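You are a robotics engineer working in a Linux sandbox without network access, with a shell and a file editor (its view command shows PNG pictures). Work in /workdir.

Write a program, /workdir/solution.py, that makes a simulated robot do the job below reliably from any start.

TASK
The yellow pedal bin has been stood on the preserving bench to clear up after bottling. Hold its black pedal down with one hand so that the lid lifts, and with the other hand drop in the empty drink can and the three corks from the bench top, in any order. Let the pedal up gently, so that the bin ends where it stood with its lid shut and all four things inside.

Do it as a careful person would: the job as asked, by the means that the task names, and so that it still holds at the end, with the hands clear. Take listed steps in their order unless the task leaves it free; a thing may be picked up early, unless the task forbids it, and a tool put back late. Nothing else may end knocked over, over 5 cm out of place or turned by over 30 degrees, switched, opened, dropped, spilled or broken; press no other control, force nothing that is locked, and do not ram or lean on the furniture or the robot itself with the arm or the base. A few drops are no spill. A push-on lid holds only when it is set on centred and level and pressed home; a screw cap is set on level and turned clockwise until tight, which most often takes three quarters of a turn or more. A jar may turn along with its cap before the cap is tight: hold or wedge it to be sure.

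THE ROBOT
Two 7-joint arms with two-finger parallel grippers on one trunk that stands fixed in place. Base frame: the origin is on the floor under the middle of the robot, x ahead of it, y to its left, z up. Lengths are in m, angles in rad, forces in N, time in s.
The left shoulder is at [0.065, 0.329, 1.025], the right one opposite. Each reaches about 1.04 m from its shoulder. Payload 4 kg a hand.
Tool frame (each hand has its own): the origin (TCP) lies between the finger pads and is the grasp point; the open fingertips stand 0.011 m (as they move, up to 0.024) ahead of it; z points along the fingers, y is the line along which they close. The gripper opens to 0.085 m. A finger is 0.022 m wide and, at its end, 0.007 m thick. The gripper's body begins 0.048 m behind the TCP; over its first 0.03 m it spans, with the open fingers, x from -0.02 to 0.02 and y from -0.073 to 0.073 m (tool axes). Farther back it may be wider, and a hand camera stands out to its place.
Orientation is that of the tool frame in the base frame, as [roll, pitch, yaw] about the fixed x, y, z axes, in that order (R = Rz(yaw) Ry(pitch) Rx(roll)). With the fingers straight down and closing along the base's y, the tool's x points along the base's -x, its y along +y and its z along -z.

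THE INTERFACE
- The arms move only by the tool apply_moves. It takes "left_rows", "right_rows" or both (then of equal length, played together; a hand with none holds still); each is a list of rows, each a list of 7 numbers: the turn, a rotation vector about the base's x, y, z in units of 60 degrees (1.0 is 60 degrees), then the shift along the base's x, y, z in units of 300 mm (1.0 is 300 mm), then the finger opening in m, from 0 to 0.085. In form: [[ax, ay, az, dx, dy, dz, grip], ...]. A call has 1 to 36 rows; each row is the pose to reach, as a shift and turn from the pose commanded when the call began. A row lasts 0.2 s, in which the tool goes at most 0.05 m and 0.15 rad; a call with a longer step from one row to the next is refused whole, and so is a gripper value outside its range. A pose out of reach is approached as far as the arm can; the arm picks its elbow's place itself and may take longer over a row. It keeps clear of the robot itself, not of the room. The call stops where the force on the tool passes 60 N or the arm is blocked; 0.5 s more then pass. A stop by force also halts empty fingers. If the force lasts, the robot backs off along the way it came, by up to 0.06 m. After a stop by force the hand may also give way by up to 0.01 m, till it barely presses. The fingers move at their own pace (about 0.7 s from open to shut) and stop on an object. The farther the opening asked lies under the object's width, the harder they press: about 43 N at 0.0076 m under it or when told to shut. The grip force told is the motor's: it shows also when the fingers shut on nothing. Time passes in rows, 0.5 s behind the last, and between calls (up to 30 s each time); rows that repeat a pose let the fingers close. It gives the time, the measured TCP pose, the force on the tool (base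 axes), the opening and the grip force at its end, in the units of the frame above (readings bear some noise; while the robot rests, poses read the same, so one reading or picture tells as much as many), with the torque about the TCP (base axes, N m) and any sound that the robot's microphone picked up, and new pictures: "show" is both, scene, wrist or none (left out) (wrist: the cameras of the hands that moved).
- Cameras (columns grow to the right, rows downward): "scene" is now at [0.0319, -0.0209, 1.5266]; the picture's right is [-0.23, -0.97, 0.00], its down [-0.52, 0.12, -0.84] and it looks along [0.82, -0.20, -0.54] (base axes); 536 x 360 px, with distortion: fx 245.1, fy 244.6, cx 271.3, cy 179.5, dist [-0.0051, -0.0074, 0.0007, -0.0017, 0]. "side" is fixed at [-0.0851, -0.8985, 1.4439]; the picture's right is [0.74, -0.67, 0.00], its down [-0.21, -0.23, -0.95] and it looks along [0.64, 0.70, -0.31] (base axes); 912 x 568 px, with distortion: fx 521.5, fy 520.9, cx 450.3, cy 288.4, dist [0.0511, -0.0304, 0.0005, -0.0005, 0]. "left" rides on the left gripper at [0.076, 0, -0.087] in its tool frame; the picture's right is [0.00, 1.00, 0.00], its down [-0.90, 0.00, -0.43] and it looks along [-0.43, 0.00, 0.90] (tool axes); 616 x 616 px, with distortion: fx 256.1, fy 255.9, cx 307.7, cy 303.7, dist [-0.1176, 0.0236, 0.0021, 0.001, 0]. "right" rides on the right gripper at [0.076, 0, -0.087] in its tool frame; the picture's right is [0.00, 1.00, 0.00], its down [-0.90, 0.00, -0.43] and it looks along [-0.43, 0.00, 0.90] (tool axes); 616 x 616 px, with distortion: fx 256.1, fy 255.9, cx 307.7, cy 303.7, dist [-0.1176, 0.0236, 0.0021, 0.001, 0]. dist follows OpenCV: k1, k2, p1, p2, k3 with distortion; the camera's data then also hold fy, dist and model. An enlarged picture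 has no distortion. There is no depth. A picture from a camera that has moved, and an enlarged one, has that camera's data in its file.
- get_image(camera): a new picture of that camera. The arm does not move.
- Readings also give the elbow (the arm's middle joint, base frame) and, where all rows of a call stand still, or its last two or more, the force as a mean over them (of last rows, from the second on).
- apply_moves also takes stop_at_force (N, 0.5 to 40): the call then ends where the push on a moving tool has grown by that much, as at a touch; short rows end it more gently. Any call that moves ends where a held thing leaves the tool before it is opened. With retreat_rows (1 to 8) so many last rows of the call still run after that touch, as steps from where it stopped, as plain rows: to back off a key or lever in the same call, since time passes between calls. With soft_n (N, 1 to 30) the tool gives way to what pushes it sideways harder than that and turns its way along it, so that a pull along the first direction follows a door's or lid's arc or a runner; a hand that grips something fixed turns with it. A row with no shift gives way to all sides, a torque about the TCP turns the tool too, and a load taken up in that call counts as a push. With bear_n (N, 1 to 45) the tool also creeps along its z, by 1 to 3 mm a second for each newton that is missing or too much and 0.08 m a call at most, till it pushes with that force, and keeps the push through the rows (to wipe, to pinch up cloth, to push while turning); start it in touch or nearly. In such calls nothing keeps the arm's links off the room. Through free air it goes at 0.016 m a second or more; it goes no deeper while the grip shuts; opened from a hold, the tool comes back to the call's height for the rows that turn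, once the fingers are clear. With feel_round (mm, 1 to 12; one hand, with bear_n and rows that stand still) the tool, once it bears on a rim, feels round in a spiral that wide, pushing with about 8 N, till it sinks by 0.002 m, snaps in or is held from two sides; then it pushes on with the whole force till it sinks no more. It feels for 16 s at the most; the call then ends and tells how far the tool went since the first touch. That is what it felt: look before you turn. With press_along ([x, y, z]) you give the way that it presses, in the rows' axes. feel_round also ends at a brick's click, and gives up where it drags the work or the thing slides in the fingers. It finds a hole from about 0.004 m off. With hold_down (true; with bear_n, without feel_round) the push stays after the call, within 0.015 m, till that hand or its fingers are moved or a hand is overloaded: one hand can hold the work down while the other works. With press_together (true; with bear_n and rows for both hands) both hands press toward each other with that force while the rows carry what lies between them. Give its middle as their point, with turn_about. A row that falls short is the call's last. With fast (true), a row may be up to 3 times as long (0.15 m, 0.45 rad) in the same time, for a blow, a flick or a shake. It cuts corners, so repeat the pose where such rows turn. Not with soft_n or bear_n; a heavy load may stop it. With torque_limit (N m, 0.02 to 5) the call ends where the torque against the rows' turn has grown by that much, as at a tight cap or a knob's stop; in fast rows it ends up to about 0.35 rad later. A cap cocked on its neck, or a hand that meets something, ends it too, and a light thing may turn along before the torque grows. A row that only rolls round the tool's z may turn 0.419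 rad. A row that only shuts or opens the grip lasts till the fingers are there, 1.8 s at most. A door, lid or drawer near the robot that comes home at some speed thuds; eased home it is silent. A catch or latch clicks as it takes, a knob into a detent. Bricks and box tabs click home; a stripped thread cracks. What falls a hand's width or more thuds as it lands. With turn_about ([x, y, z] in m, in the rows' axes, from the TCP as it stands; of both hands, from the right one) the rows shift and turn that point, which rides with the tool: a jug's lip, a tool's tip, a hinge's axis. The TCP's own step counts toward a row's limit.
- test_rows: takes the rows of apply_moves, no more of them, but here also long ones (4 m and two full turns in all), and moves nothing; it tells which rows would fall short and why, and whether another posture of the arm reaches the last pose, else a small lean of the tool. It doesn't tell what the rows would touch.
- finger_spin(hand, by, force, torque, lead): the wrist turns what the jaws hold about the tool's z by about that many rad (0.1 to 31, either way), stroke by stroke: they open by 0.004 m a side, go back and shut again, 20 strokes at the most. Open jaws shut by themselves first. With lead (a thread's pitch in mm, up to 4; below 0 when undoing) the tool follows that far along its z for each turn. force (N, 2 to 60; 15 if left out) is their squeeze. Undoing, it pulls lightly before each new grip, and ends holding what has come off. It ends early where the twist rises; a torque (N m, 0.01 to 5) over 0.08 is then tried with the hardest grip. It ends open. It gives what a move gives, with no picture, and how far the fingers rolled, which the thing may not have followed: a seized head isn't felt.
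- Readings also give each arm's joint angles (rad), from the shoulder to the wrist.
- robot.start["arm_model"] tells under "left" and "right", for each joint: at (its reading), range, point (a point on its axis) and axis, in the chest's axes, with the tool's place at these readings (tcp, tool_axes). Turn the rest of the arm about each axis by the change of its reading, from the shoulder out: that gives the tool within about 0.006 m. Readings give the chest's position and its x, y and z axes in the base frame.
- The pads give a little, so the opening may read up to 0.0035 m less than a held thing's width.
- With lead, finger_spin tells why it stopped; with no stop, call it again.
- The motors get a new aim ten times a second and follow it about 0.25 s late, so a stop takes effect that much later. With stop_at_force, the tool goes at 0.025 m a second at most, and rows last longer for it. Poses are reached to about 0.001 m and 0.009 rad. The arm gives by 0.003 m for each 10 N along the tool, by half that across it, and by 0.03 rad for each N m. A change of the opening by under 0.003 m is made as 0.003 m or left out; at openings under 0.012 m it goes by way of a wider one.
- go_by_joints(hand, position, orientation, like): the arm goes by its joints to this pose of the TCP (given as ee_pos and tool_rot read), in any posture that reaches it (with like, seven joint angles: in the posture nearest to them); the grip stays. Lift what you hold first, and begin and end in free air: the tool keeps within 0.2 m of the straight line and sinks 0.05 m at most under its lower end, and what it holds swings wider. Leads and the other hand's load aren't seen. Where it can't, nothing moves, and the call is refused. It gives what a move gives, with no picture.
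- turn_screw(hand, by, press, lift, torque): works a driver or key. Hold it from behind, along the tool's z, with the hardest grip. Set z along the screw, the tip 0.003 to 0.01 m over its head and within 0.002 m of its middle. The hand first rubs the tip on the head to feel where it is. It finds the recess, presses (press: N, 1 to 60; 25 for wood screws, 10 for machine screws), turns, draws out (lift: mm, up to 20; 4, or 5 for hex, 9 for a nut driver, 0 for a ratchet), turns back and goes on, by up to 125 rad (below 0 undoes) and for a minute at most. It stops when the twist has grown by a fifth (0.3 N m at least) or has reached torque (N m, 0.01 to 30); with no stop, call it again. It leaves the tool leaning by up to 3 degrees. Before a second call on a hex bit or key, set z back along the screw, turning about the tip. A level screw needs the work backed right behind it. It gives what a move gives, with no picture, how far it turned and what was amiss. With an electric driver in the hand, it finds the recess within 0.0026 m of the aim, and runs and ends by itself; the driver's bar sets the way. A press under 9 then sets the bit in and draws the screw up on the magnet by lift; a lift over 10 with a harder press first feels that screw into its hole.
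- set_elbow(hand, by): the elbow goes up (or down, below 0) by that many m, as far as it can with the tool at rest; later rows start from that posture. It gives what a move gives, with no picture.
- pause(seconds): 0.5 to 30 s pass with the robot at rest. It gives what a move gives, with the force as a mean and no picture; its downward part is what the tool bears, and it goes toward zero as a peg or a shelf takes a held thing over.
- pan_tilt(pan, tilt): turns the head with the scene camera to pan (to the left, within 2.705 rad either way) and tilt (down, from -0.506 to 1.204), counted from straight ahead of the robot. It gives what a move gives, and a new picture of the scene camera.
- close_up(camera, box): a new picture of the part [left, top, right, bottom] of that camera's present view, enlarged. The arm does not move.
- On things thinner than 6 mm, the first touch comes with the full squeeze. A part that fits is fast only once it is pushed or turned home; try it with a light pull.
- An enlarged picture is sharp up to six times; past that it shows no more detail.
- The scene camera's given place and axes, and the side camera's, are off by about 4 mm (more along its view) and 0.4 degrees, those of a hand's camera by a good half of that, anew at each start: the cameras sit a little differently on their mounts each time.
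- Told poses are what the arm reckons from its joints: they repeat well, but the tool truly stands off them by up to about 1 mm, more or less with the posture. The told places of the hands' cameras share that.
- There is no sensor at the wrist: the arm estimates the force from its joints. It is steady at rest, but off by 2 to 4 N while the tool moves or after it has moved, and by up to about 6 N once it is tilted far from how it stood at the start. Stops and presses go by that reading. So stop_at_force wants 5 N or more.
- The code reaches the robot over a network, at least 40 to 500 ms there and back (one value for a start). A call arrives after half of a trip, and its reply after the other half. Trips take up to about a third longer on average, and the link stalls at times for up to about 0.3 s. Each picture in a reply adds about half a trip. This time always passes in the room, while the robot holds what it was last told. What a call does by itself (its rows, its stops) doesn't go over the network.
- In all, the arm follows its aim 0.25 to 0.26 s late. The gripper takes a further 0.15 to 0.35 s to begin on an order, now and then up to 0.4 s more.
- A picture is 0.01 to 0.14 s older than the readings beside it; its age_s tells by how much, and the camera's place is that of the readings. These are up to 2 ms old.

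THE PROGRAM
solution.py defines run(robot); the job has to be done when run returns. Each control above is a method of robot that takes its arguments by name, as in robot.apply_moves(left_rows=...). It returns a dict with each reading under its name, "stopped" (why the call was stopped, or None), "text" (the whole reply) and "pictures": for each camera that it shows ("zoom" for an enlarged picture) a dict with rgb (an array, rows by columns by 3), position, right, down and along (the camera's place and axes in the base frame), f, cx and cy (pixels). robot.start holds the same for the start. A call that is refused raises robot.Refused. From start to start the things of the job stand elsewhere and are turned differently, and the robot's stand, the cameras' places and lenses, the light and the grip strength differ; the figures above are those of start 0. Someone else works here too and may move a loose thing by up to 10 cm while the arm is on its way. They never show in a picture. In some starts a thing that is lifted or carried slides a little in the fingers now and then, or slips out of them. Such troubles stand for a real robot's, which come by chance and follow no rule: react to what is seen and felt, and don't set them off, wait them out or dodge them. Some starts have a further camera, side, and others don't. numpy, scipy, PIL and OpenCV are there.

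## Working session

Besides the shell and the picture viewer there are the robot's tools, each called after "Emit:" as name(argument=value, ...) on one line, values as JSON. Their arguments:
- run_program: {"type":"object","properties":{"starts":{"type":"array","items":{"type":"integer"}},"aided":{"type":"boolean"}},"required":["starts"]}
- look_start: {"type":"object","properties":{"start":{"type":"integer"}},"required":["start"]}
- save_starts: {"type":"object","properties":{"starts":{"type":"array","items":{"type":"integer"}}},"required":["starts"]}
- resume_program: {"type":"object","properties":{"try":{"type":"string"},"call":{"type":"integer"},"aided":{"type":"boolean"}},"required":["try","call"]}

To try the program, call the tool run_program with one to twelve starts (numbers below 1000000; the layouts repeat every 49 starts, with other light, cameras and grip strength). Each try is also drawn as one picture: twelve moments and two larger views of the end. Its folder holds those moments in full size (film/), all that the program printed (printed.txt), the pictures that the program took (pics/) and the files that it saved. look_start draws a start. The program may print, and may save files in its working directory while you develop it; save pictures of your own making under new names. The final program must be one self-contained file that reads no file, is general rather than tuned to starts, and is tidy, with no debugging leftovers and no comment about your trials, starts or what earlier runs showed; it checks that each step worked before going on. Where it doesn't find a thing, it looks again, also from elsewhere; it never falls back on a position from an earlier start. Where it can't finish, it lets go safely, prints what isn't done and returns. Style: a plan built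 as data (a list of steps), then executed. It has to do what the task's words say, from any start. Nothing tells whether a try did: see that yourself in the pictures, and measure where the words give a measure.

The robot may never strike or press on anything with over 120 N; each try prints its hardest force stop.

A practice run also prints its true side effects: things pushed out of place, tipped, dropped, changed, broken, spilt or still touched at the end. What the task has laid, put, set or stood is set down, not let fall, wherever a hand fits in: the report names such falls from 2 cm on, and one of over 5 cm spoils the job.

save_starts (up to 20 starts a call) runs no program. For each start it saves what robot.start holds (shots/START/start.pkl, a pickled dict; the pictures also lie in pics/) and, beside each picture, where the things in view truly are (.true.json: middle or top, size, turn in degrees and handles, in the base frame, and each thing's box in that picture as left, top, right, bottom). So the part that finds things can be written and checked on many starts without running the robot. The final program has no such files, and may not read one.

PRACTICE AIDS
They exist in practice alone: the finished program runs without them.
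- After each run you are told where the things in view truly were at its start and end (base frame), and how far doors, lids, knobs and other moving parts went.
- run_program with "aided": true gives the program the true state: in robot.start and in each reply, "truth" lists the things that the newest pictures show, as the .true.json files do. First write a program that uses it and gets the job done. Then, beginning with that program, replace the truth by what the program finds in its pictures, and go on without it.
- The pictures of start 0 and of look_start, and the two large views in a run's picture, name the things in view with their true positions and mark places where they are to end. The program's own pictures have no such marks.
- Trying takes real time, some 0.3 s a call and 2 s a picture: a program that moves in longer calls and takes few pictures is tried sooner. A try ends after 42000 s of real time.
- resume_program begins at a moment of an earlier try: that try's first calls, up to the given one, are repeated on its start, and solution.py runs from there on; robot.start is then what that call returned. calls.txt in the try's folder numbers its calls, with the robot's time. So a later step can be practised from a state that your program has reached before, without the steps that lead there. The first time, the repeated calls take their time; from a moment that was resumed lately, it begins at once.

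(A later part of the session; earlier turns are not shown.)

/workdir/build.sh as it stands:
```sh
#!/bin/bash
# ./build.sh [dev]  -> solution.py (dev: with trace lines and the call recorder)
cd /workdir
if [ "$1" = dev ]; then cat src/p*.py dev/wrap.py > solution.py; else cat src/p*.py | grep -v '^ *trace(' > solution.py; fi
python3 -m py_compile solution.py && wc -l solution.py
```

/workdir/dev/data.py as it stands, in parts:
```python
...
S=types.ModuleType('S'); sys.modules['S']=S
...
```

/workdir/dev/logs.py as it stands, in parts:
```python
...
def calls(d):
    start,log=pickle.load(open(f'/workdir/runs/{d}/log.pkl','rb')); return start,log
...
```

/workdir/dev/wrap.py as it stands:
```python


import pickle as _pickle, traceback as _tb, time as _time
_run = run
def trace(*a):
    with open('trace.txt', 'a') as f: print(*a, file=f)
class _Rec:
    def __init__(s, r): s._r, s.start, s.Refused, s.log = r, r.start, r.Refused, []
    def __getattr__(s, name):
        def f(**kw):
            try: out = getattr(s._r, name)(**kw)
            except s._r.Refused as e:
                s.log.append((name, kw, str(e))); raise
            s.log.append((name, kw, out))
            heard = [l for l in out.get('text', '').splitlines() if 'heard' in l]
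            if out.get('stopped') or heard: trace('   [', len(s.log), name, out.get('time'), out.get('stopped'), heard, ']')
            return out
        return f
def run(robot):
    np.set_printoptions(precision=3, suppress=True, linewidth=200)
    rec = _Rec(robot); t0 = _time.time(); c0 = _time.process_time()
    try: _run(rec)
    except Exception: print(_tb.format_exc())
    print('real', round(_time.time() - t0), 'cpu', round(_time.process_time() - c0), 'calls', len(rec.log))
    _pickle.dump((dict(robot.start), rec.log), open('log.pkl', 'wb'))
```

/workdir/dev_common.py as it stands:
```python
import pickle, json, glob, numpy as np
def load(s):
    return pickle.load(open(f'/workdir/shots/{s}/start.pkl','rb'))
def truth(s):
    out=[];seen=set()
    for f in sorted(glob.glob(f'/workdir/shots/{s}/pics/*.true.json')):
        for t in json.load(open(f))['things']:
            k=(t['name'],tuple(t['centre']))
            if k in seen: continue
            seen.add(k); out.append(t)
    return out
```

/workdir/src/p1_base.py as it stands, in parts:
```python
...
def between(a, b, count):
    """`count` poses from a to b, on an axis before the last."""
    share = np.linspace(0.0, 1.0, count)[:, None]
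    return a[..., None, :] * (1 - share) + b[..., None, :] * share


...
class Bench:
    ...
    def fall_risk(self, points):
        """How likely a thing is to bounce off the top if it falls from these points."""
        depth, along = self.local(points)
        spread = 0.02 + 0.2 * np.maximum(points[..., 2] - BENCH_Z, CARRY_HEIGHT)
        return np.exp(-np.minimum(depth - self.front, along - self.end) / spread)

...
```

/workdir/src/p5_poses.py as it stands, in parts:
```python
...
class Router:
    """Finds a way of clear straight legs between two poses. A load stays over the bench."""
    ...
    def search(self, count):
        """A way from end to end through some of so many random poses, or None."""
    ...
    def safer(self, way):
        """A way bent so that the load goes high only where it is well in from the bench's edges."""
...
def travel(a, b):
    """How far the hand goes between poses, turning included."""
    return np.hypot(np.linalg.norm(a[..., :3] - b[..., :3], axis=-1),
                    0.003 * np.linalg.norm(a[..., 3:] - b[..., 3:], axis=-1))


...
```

```bash
cd /workdir/dev; cat > t_route2.py <<'E'
from data import *
import time
tot=[]
for f in sorted(glob.glob('routes_024_*.pkl'))+['routes_023_start66.pkl','routes_019_start19.pkl']:
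    R=pickle.load(open(f,'rb'))
    for i,ok,s,a in R:
        if not len(a[3]) or S.travel(a[0],a[1])<0.1: continue
        if 'start116' in f and i>300: continue
        r=S.Router(s,*a); t=time.time()
        for k,(r.margin,r.inset,count) in enumerate(S.ROUTE_SEARCHES):
            way=r.search(count)
            if way is not None: break
        t1=time.time(); new=r.safer(way); t2=time.time()
        def peak(w): return a[4].fall_risk(S.between(w[:-1],w[1:],10)[...,:3]).max()
        def mean(w):
            L=S.travel(w[:-1],w[1:]); return (L*a[4].fall_risk(S.between(w[:-1],w[1:],10)[...,:3]).mean(-1)).sum()
        tot.append((mean(way),mean(new),S.travel(way[:-1],way[1:]).sum(),S.travel(new[:-1],new[1:]).sum()))
        print(f[7:-4],i,'stage',k,len(way),len(new),'risk*len %.3f %.3f len %.2f %.2f'%tot[-1],'t %.1f %.1f'%(t1-t,t2-t1), new[:,:3].round(2).tolist() if len(sys.argv)>1 else '')
print(np.mean(tot,0))
E
python3 t_route2.py v
```

```text
024_start109 98 stage 0 4 4 risk*len 0.195 0.121 len 0.62 0.61 t 0.2 0.4 [[0.46, 0.19, 0.95], [0.66, 0.24, 1.21], [0.74, 0.12, 1.29], [0.79, 0.07, 1.28]]
024_start109 117 stage 0 5 5 risk*len 0.079 0.045 len 0.69 0.67 t 0.1 0.4 [[0.58, -0.21, 0.99], [0.65, -0.06, 1.08], [0.71, -0.05, 1.28], [0.74, -0.04, 1.35], [0.78, 0.07, 1.32]]
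024_start109 140 stage 0 4 4 risk*len 0.036 0.022 len 0.53 0.54 t 0.1 0.3 [[0.63, 0.02, 0.94], [0.75, -0.06, 1.27], [0.79, 0.04, 1.29], [0.79, 0.07, 1.28]]
024_start109 156 stage 0 3 4 risk*len 0.052 0.031 len 0.57 0.62 t 0.2 0.3 [[0.59, 0.24, 0.95], [0.72, 0.21, 1.04], [0.69, 0.13, 1.28], [0.79, 0.07, 1.28]]
024_start115 25 stage 1 5 5 risk*len 0.116 0.116 len 0.69 0.69 t 0.2 0.2 [[0.72, 0.25, 0.94], [0.56, 0.04, 0.97], [0.51, -0.06, 0.98], [0.51, -0.23, 0.94], [0.52, -0.33, 0.94]]
024_start115 36 stage 2 3 4 risk*len 0.124 0.124 len 0.48 0.48 t 0.4 0.1 [[0.55, 0.15, 0.94], [0.52, -0.04, 0.97], [0.52, -0.18, 0.95], [0.52, -0.33, 0.94]]
024_start115 77 stage 0 3 4 risk*len 0.199 0.165 len 0.57 0.56 t 0.1 0.2 [[0.47, 0.15, 0.94], [0.55, 0.08, 1.1], [0.6, 0.09, 1.27], [0.62, -0.05, 1.27]]
024_start115 91 stage 0 3 4 risk*len 0.163 0.143 len 0.57 0.55 t 0.1 0.2 [[0.5, 0.11, 0.94], [0.54, 0.1, 1.12], [0.62, 0.08, 1.27], [0.62, -0.05, 1.28]]
024_start115 112 stage 0 4 4 risk*len 0.153 0.143 len 0.62 0.61 t 0.1 0.2 [[0.54, 0.21, 0.93], [0.54, 0.07, 1.11], [0.61, 0.11, 1.27], [0.62, -0.05, 1.28]]
024_start115 139 stage 0 3 4 risk*len 0.191 0.158 len 0.58 0.56 t 0.1 0.2 [[0.48, 0.12, 0.94], [0.55, 0.07, 1.09], [0.6, 0.08, 1.27], [0.62, -0.05, 1.28]]
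024_start115 158 stage 4 5 5 risk*len 0.461 0.461 len 0.81 0.81 t 2.5 0.3 [[0.52, -0.47, 1.01], [0.48, -0.18, 1.28], [0.48, -0.06, 1.3], [0.5, -0.08, 1.32], [0.59, -0.04, 1.3]]
024_start115 183 stage 2 3 4 risk*len 0.232 0.232 len 0.59 0.59 t 0.4 0.3 [[0.52, -0.33, 0.94], [0.52, -0.21, 1.11], [0.52, -0.09, 1.28], [0.62, -0.05, 1.28]]
024_start116 20 stage 0 3 4 risk*len 0.007 0.007 len 0.20 0.20 t 0.0 0.0 [[0.65, 0.35, 0.95], [0.63, 0.27, 0.95], [0.61, 0.19, 0.95], [0.6, 0.16, 0.95]]
024_start116 57 stage 0 3 4 risk*len 0.198 0.076 len 0.61 0.67 t 0.1 0.3 [[0.46, 0.09, 0.94], [0.65, 0.11, 1.01], [0.71, 0.15, 1.29], [0.75, 0.05, 1.27]]
024_start116 84 stage 2 4 4 risk*len 0.194 0.194 len 0.81 0.81 t 0.8 0.2 [[0.49, -0.3, 1.01], [0.59, 0.11, 1.22], [0.63, 0.11, 1.34], [0.72, 0.04, 1.28]]
024_start116 94 stage 0 4 4 risk*len 0.267 0.144 len 0.95 0.91 t 0.2 0.3 [[0.72, 0.04, 1.28], [0.64, 0.15, 1.32], [0.63, 0.12, 1.12], [0.49, -0.3, 1.01]]
024_start116 227 stage 0 4 4 risk*len 0.069 0.043 len 0.60 0.59 t 0.1 0.3 [[0.58, -0.09, 0.94], [0.65, 0.15, 1.22], [0.72, 0.11, 1.27], [0.74, 0.05, 1.27]]
024_start116 265 stage 0 3 4 risk*len 0.038 0.028 len 0.57 0.56 t 0.1 0.3 [[0.58, 0.15, 0.95], [0.66, 0.11, 1.05], [0.71, 0.17, 1.25], [0.74, 0.05, 1.27]]
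024_start116 270 stage 0 4 4 risk*len 0.050 0.031 len 0.55 0.54 t 0.1 0.3 [[0.74, 0.05, 1.28], [0.75, 0.11, 1.27], [0.71, 0.17, 1.25], [0.58, 0.15, 0.94]]
024_start117 45 stage 2 5 5 risk*len 0.232 0.160 len 0.66 0.72 t 0.2 0.4 [[0.54, -0.23, 1.0], [0.52, -0.16, 1.15], [0.58, -0.16, 1.21], [0.7, -0.22, 1.32], [0.59, -0.05, 1.31]]
024_start117 71 stage 0 5 5 risk*len 0.300 0.240 len 0.83 0.77 t 0.1 0.4 [[0.59, 0.16, 0.94], [0.61, 0.17, 1.12], [0.52, 0.08, 1.23], [0.51, -0.05, 1.33], [0.62, -0.05, 1.28]]
024_start117 97 stage 2 3 4 risk*len 0.150 0.143 len 0.59 0.60 t 0.7 0.3 [[0.6, 0.3, 0.95], [0.57, 0.2, 1.07], [0.53, 0.05, 1.25], [0.61, -0.05, 1.28]]
024_start117 119 stage 2 4 4 risk*len 0.104 0.104 len 0.67 0.67 t 0.4 0.3 [[0.83, 0.25, 0.93], [0.65, 0.27, 1.03], [0.54, 0.05, 1.25], [0.59, -0.04, 1.28]]
024_start121 89 stage 0 4 4 risk*len 0.090 0.079 len 0.58 0.61 t 0.3 0.3 [[0.47, -0.06, 0.94], [0.72, 0.02, 1.22], [0.77, -0.05, 1.28], [0.8, -0.14, 1.28]]
024_start121 105 stage 0 4 4 risk*len 0.073 0.056 len 0.63 0.61 t 0.2 0.3 [[0.5, 0.11, 0.94], [0.69, 0.05, 1.17], [0.79, -0.03, 1.28], [0.8, -0.14, 1.28]]
024_start121 119 stage 0 3 4 risk*len 0.027 0.019 len 0.58 0.56 t 0.1 0.3 [[0.7, -0.03, 0.94], [0.72, -0.07, 1.09], [0.7, -0.1, 1.26], [0.78, -0.15, 1.28]]
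024_start121 139 stage 0 4 4 risk*len 0.027 0.022 len 0.55 0.51 t 0.1 0.2 [[0.62, 0.07, 0.94], [0.73, -0.08, 1.27], [0.76, -0.1, 1.29], [0.8, -0.14, 1.28]]
024_start121 165 stage 0 4 4 risk*len 0.091 0.065 len 0.73 0.67 t 0.2 0.3 [[0.57, -0.49, 1.01], [0.68, -0.3, 1.31], [0.72, -0.21, 1.35], [0.79, -0.14, 1.31]]
024_start129 83 stage 0 5 5 risk*len 0.128 0.083 len 0.72 0.66 t 0.1 0.4 [[0.46, 0.23, 0.94], [0.63, 0.11, 1.01], [0.73, 0.05, 1.24], [0.76, 0.02, 1.28], [0.81, -0.05, 1.28]]
024_start129 106 stage 0 4 4 risk*len 0.096 0.079 len 0.60 0.56 t 0.2 0.2 [[0.54, -0.24, 1.01], [0.67, -0.12, 1.32], [0.76, -0.08, 1.32], [0.79, -0.05, 1.32]]
024_start129 124 stage 0 4 4 risk*len 0.036 0.026 len 0.60 0.54 t 0.1 0.2 [[0.58, 0.14, 0.94], [0.74, 0.06, 1.24], [0.78, 0.03, 1.28], [0.81, -0.05, 1.28]]
024_start129 143 stage 0 4 4 risk*len 0.082 0.056 len 0.79 0.81 t 0.1 0.2 [[0.53, 0.33, 0.93], [0.59, 0.09, 0.98], [0.79, 0.08, 1.28], [0.79, -0.08, 1.28]]
024_start133 110 stage 0 3 4 risk*len 0.215 0.135 len 0.69 0.62 t 0.1 0.2 [[0.48, -0.27, 1.0], [0.58, -0.16, 1.23], [0.71, -0.14, 1.33], [0.78, -0.04, 1.31]]
024_start133 191 stage 0 4 4 risk*len 0.056 0.029 len 0.60 0.59 t 0.2 0.4 [[0.57, 0.22, 0.94], [0.74, 0.14, 1.25], [0.79, 0.02, 1.29], [0.8, -0.04, 1.28]]
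024_start133 208 stage 0 4 4 risk*len 0.218 0.093 len 0.81 0.89 t 0.1 0.4 [[0.45, 0.49, 0.94], [0.6, 0.51, 1.01], [0.79, 0.02, 1.3], [0.8, -0.04, 1.28]]
024_start133 227 stage 0 4 4 risk*len 0.026 0.013 len 0.62 0.53 t 0.1 0.3 [[0.76, 0.13, 0.95], [0.76, 0.1, 1.25], [0.77, 0.06, 1.28], [0.8, -0.04, 1.28]]
024_start137 112 stage 0 3 4 risk*len 0.057 0.030 len 0.67 0.75 t 0.1 0.4 [[0.54, 0.26, 0.95], [0.73, 0.24, 1.04], [0.76, -0.04, 1.28], [0.77, -0.12, 1.28]]
024_start137 129 stage 0 3 4 risk*len 0.059 0.036 len 0.65 0.74 t 0.1 0.4 [[0.53, 0.31, 0.94], [0.8, 0.18, 1.17], [0.76, -0.06, 1.29], [0.77, -0.12, 1.27]]
024_start137 148 stage 0 4 4 risk*len 0.130 0.130 len 0.66 0.66 t 0.1 0.2 [[0.52, -0.37, 0.99], [0.51, -0.31, 1.07], [0.72, -0.17, 1.39], [0.77, -0.12, 1.32]]
024_start137 170 stage 0 4 4 risk*len 0.021 0.014 len 0.57 0.57 t 0.2 0.4 [[0.81, 0.17, 0.95], [0.78, 0.06, 1.22], [0.77, -0.05, 1.29], [0.77, -0.12, 1.27]]
024_start138 77 stage 0 4 4 risk*len 0.158 0.136 len 0.69 0.66 t 0.2 0.3 [[0.46, 0.29, 0.95], [0.71, 0.01, 1.25], [0.73, -0.02, 1.26], [0.78, -0.09, 1.27]]
024_start138 106 stage 0 5 5 risk*len 0.068 0.041 len 0.62 0.66 t 0.1 0.4 [[0.51, 0.14, 0.94], [0.72, 0.1, 1.02], [0.71, 0.02, 1.26], [0.74, -0.02, 1.27], [0.78, -0.09, 1.27]]
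024_start138 127 stage 0 4 4 risk*len 0.209 0.112 len 0.75 0.66 t 0.1 0.3 [[0.53, -0.26, 1.0], [0.58, -0.12, 1.25], [0.74, -0.14, 1.35], [0.78, -0.1, 1.31]]
024_start138 151 stage 0 3 4 risk*len 0.037 0.020 len 0.64 0.65 t 0.2 0.3 [[0.69, 0.26, 0.94], [0.77, 0.08, 1.07], [0.69, -0.01, 1.28], [0.78, -0.09, 1.27]]
024_start139 40 stage 0 3 4 risk*len 0.087 0.038 len 0.57 0.60 t 0.2 0.3 [[0.52, 0.03, 0.94], [0.69, 0.07, 1.01], [0.69, 0.02, 1.27], [0.81, 0.03, 1.28]]
024_start139 60 stage 0 3 4 risk*len 0.070 0.036 len 0.59 0.57 t 0.1 0.3 [[0.54, 0.19, 0.94], [0.66, 0.08, 1.06], [0.71, 0.06, 1.28], [0.8, -0.01, 1.28]]
024_start139 77 stage 0 3 4 risk*len 0.074 0.059 len 0.54 0.56 t 0.1 0.2 [[0.57, -0.09, 1.01], [0.65, -0.06, 1.11], [0.64, -0.04, 1.33], [0.79, 0.02, 1.32]]
024_start139 95 stage 0 3 4 risk*len 0.030 0.023 len 0.52 0.50 t 0.1 0.2 [[0.67, 0.0, 0.94], [0.7, -0.01, 1.12], [0.69, -0.01, 1.28], [0.81, 0.03, 1.28]]
024_start140 97 stage 0 4 4 risk*len 0.110 0.082 len 0.59 0.65 t 0.2 0.3 [[0.47, 0.01, 0.94], [0.74, 0.12, 1.23], [0.74, 0.01, 1.29], [0.79, -0.07, 1.28]]
024_start140 113 stage 0 4 4 risk*len 0.113 0.064 len 0.60 0.57 t 0.2 0.3 [[0.5, 0.1, 0.94], [0.7, 0.08, 1.25], [0.76, -0.0, 1.29], [0.79, -0.07, 1.28]]
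024_start140 131 stage 0 4 4 risk*len 0.168 0.139 len 0.76 0.68 t 0.1 0.3 [[0.48, -0.33, 0.99], [0.65, -0.13, 1.31], [0.73, -0.12, 1.35], [0.78, -0.06, 1.32]]
024_start140 156 stage 0 3 4 risk*len 0.048 0.026 len 0.61 0.68 t 0.2 0.3 [[0.59, 0.15, 0.95], [0.76, 0.11, 1.05], [0.68, 0.01, 1.27], [0.79, -0.07, 1.28]]
024_start144 118 stage 0 4 4 risk*len 0.163 0.091 len 0.61 0.62 t 0.2 0.3 [[0.53, 0.04, 0.95], [0.77, -0.07, 1.26], [0.82, -0.02, 1.29], [0.83, 0.06, 1.28]]
024_start144 134 stage 0 4 4 risk*len 0.115 0.104 len 0.59 0.55 t 0.2 0.2 [[0.53, 0.12, 0.94], [0.73, 0.01, 1.27], [0.78, 0.02, 1.29], [0.83, 0.06, 1.28]]
024_start144 151 stage 0 5 5 risk*len 0.123 0.096 len 0.64 0.60 t 0.1 0.3 [[0.6, -0.16, 1.0], [0.65, -0.03, 1.21], [0.69, -0.05, 1.32], [0.77, -0.01, 1.33], [0.81, 0.04, 1.32]]
024_start144 181 stage 0 3 4 risk*len 0.034 0.026 len 0.58 0.58 t 0.2 0.3 [[0.73, 0.32, 0.94], [0.76, 0.24, 1.11], [0.75, 0.14, 1.28], [0.83, 0.06, 1.28]]
023_start66 38 stage 3 4 4 risk*len 0.127 0.127 len 0.70 0.70 t 1.0 0.1 [[0.66, 0.3, 0.94], [0.52, -0.06, 0.97], [0.51, -0.23, 0.92], [0.56, -0.32, 0.94]]
023_start66 84 stage 0 3 4 risk*len 0.219 0.182 len 0.58 0.56 t 0.1 0.2 [[0.47, 0.15, 0.94], [0.55, 0.08, 1.1], [0.6, 0.08, 1.27], [0.62, -0.05, 1.27]]
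023_start66 104 stage 0 4 4 risk*len 0.163 0.138 len 0.62 0.60 t 0.1 0.2 [[0.54, 0.21, 0.93], [0.55, 0.09, 1.12], [0.61, 0.11, 1.27], [0.62, -0.05, 1.28]]
023_start66 127 stage 5 6 6 risk*len 0.531 0.531 len 0.93 0.93 t 3.5 0.4 [[0.52, -0.47, 1.01], [0.49, -0.17, 1.25], [0.49, -0.06, 1.22], [0.5, -0.02, 1.2], [0.51, 0.02, 1.31], [0.59, -0.05, 1.3]]
023_start66 192 stage 2 3 4 risk*len 0.207 0.206 len 0.61 0.61 t 0.5 0.3 [[0.56, -0.32, 0.94], [0.53, -0.21, 1.12], [0.5, -0.1, 1.3], [0.62, -0.05, 1.27]]
023_start66 213 stage 3 6 6 risk*len 0.419 0.419 len 0.90 0.90 t 1.7 0.4 [[0.52, -0.47, 1.01], [0.5, -0.15, 1.25], [0.5, -0.15, 1.26], [0.51, -0.03, 1.3], [0.51, 0.03, 1.34], [0.6, -0.02, 1.31]]
019_start19 54 stage 3 5 5 risk*len 0.216 0.216 len 0.52 0.52 t 0.4 0.3 [[0.54, -0.23, 1.0], [0.52, -0.16, 1.21], [0.52, -0.16, 1.26], [0.59, -0.1, 1.33], [0.59, -0.05, 1.31]]
019_start19 76 stage 1 5 5 risk*len 0.258 0.175 len 0.74 0.59 t 0.2 0.4 [[0.59, 0.16, 0.94], [0.6, 0.16, 1.04], [0.52, 0.07, 1.24], [0.56, -0.02, 1.29], [0.62, -0.05, 1.28]]
019_start19 99 stage 2 3 4 risk*len 0.169 0.167 len 0.60 0.60 t 0.5 0.3 [[0.6, 0.3, 0.95], [0.56, 0.18, 1.1], [0.53, 0.05, 1.25], [0.62, -0.05, 1.27]]
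019_start19 140 stage 2 7 7 risk*len 0.279 0.143 len 1.05 0.69 t 0.5 0.6 [[0.83, 0.26, 0.93], [0.73, 0.23, 1.06], [0.65, 0.21, 1.13], [0.54, 0.11, 1.22], [0.53, 0.06, 1.25], [0.55, -0.02, 1.27], [0.62, -0.05, 1.28]]
019_start19 238 stage 2 7 7 risk*len 0.213 0.211 len 0.93 0.92 t 0.4 0.5 [[0.83, 0.25, 0.93], [0.68, 0.2, 1.03], [0.58, 0.13, 1.11], [0.53, 0.05, 1.1], [0.53, -0.03, 1.22], [0.52, -0.09, 1.28], [0.62, -0.05, 1.28]]
019_start19 318 stage 2 7 7 risk*len 0.188 0.097 len 0.87 0.68 t 0.4 0.5 [[0.83, 0.25, 0.93], [0.74, 0.22, 1.02], [0.69, 0.19, 1.06], [0.6, 0.14, 1.16], [0.53, 0.07, 1.24], [0.54, 0.01, 1.26], [0.62, -0.05, 1.28]]
[0.142 0.112 0.652 0.636]
```

```bash
cd /workdir/dev; cat > t_slide.py <<'E'
from logs import *
import os
from scipy.spatial.transform import Rotation as R
for d in sorted(os.listdir('/workdir/runs')):
    if int(d[:3])<19 or not os.path.exists(f'/workdir/runs/{d}/log.pkl'): continue
    start,log=calls(d); held={}; out=[]; st=dict(start); last={}
    for i,(nm,k,o) in enumerate(log,1):
        if isinstance(o,str): continue
        st.update(o)
        for h in S.SIDES:
            hold=st[h+'_grip_force']>3 and st[h+'_finger_gap']>0.012
            M=R.from_euler('xyz',st[h+'_tool_rot']).as_matrix(); p=np.array(st[h+'_ee_pos'])
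            T=[t for t in (o.get('truth') or []) if 'cork' in t['name'] or 'lemonade' in t['name']]
            if nm=='get_image' and k['camera']==h: last[h]=T
            if hold and h not in held:
                t=min(last.get(h) or [dict(centre=[9,9,9],name='?')],key=lambda t:np.linalg.norm(t['centre']-p))
                held[h]=(t['name'][:5],(t['centre']-p)@M)
            elif hold and T and nm=='pan_tilt':
                t=min(T,key=lambda t:np.linalg.norm(t['centre']-p))
                if np.linalg.norm(t['centre']-p)<0.1: out.append(f"{held[h][0]} {(1000*held[h][1]).round()}{(1000*((t['centre']-p)@M-held[h][1])).round()}")
            elif not hold and h in held:
                if 'left the tool' in str(o.get('stopped')): out.append('SLIP '+held[h][0])
                held.pop(h)
    print(d,' | '.join(out))
E
python3 t_slide.py
```

```text
019_start1 
019_start19 
019_start22 
019_start33 SLIP ?
019_start36 
019_start4 
019_start43 
019_start6 
021_start1 cork [-2. -0. 16.][ 1. -1.  0.] | cork [ 3. -2. 16.][-1.  1.  0.] | empty [-3. -2. 43.][-0.  1. -1.] | cork [-1. -3. 16.][-1.  2. -1.]
021_start33 SLIP cork | cork [-3.  0. 16.][ 0. -0.  0.] | cork [-3. -0. 16.][-0.  0. -1.] | empty [-11.  -1.  41.][ 0.  1. -1.] | cork [-3. -0. 20.][ 3.  1. -0.]
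021_start34 cork [-5. -0. 15.][-0.  0. -1.] | SLIP cork | cork [-5.  0. 17.][-4. -1. -1.] | cork [-6. -0. 16.][ 1. -1. -0.] | empty [-14.  -1.  39.][-6.  1. -1.]
021_start36 empty [-12.   1.  40.][ 1. -1. -0.] | cork [-2.  1. 16.][-0. -1. -0.] | cork [-2.  2. 16.][ 0. -2.  0.] | cork [-1.  1. 17.][ 0. -1.  0.]
021_start4 cork [-5.  3. 15.][ 1. -3. -0.] | empty [-17.   2.  36.][ 1. -2. -1.] | cork [-3.  3. 16.][ 1. -2.  0.] | cork [-5. -1. 16.][-0.  1. -1.]
021_start42 cork [-0.  3. 17.][ 0. -3. -1.] | cork [-1.  3. 17.][-1. -4.  0.] | SLIP empty | empty [-24.  -1.  31.][-2.  1.  0.] | cork [ 1. -1. 17.][-0.  1. -0.]
021_start43 cork [-2. -3. 16.][2. 4. 1.] | cork [ 0.  1. 17.][-2. -1.  3.] | empty [-26.  -1.  28.][-2.  1.  4.] | cork [ 0. -0. 17.][ 1.  0. -0.]
021_start47 cork [-1.  0. 17.][ 0. -1. -0.] | cork [-3.  1. 16.][-1. -1. -0.] | cork [-3.  2. 16.][ 0. -2.  0.] | empty [-20.  -0.  36.][-2.  0. -2.]
023_start56 cork [-2.  0. 16.][ 1. -1.  0.] | cork [-3.  1. 15.][-0. -1. -1.] | cork [-2.  1. 16.][-0. -1. -0.] | empty [-14.   1.  39.][ 1. -0.  0.]
023_start57 cork [-1.  0. 16.][ 0. -0. -0.] | cork [ 0.  1. 18.][ 1. -1.  0.] | cork [-1.  1. 17.][ 0. -1.  0.] | empty [-7. -1. 42.][ 1.  1. -1.]
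023_start59 cork [-1. -1. 17.][ 2. -4. -1.] | cork [ 0. -2. 17.][ 1. -3. -0.] | cork [-4.  2. 16.][ 5. -6.  1.] | empty [-10.  -1.  41.][ 3. -4. -2.]
023_start60 cork [-1.  0. 17.][1. 1. 1.] | cork [-3.  3. 15.][-0. -2. -0.] | cork [-2.  1. 16.][-0.  1.  0.] | empty [-10.   0.  40.][ 1.  0. -1.]
023_start61 cork [-1. -2. 17.][1. 2. 0.] | empty [-11.  -1.  40.][ 1.  2. -1.] | cork [-2.  0. 16.][-3. -1.  3.] | cork [-1. -3. 17.][1. 3. 0.]
023_start62 cork [-4.  3. 15.][-1. -4. -0.] | cork [-4.  3. 16.][-1. -4.  0.] | cork [-3.  3. 17.][-1. -5. -1.] | empty [-18.   1.  37.][-2. -1.  1.]
023_start63 empty [-21.   0.  33.][ 1. -1. -1.] | cork [-3.  1. 16.][-0. -0. -0.] | cork [-3.  0. 17.][ 0.  0. -1.] | cork [-3.  1. 16.][ 0. -1.  0.]
023_start64 cork [ 1.  1. 17.][ 0. -0.  1.] | empty [-16.   0.  39.][ 1. -1. -1.] | cork [-1.  0. 16.][-2.  0.  4.] | cork [-1.  2. 16.][ 1. -2.  1.]
023_start65 cork [-0. -2. 18.][-1.  2.  1.] | cork [ 2. -1. 18.][1. 1. 0.] | empty [-9. -1. 40.][1. 0. 1.] | cork [-1. -2. 16.][-1.  3.  0.]
023_start66 cork [-2.  3. 16.][ 1. -2. -0.] | cork [-3.  3. 15.][ 0. -3.  0.] | cork [-1.  3. 17.][ 1. -3. -0.] | empty [-12.   4.  40.][ 1. -5.  0.]
023_start67 cork [-0.  1. 17.][-1. -1.  0.] | empty [-10.   0.  41.][ 0.  0. -0.] | empty [-11.   1.  41.][ 0. -1. -1.] | cork [-2.  0. 16.][ 1. -1. -0.] | cork [ 1.  0. 17.][ 0. -1. -0.]
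023_start69 cork [-5.  0. 14.][-1.  2.  0.] | cork [-4.  1. 14.][1. 1. 1.] | cork [-4. -2. 15.][-1.  3.  3.] | empty [-15.   2.  40.][1. 1. 2.]
024_start109 cork [-4.  0. 16.][-4.  0.  5.] | empty [-29.   1.  22.][ 1. -1.  0.] | cork [-6.  3. 14.][-1. -3. -1.] | cork [-4.  0. 15.][0. 0. 0.]
024_start115 SLIP cork | SLIP cork | cork [-5.  4. 19.][ 1. -2.  4.] | SLIP cork | SLIP cork | cork [-3.  2. 20.][0. 0. 1.] | empty [-12.  -0.  40.][0. 2. 1.] | cork [-4.  1. 18.][-0.  1.  3.]
024_start116 SLIP cork | empty [-11.  -0.  40.][ 0. -0.  0.] | SLIP cork | SLIP cork | cork [ 0. -1. 17.][ 1.  0. -1.] | SLIP empty | empty [ 8. -1. 16.][2. 0. 1.] | cork [ 2. -1. 17.][0. 1. 0.] | SLIP cork | SLIP cork | cork [-3.  4. 19.][-0. -4.  8.] | empty [ 8.  0. 16.][-12.  -1.   2.]
024_start117 empty [-20.   0.  35.][ 1. -1. -0.] | cork [-6.  2. 14.][-0. -2.  1.] | cork [-3.  1. 16.][ 0. -1. -0.] | cork [-5. -4. 12.][-6.  3.  2.]
024_start121 cork [ 0. -1. 17.][-1.  2.  2.] | SLIP cork | cork [-3. -2. 20.][-2.  2.  3.] | cork [-3. -1. 16.][-0.  2.  1.] | empty [-11.  -1.  41.][-3.  2.  0.]
024_start129 cork [-3. -1. 16.][-0. -0. -1.] | empty [-12.  -3.  41.][ 0.  2. -0.] | cork [-2. -3. 16.][ 0.  2. -0.] | cork [-4. -3. 14.][1. 2. 0.]
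024_start133 empty [-19.  -3.  35.][1. 3. 0.] | cork [-1. -0. 17.][-0. -1. -1.] | cork [ 0. -4. 17.][-1.  2. -0.] | cork [-2. -2. 15.][-1.  1.  3.]
024_start137 cork [-5. -1. 16.][1. 0. 0.] | cork [-3. -1. 15.][ 1.  1. -0.] | empty [-28.  -0.  25.][ 1. -0.  1.] | cork [-5.  0. 16.][-0. -0. -1.]
024_start138 cork [-3.  1. 16.][-0. -1. -0.] | cork [-3. -0. 15.][-0.  0.  0.] | empty [-26.   0.  30.][ 1. -0. -0.] | cork [-2. -1. 16.][-0.  1. -0.]
024_start139 cork [-2.  1. 17.][ 0. -2.  0.] | cork [-2.  1. 17.][ 1. -1. -1.] | empty [-11.   0.  40.][ 1. -1. -1.] | cork [-1. -1. 17.][ 0.  1. -0.]
024_start140 cork [-3.  0. 16.][-1. -1. -1.] | cork [-2.  1. 16.][ 1. -2.  0.] | empty [-27.  -1.  26.][ 1.  1. -0.] | cork [-1. -0. 17.][-0.  0. -0.]
024_start144 cork [-1.  1. 17.][-1. -1. -0.] | cork [-3. -1. 16.][1. 2. 0.] | empty [-20.   0.  35.][-2.  1. -2.] | cork [-3.  2. 15.][-1. -2.  1.]
```

```bash
cd /workdir; ./build.sh dev
```

```text
2019 solution.py
```

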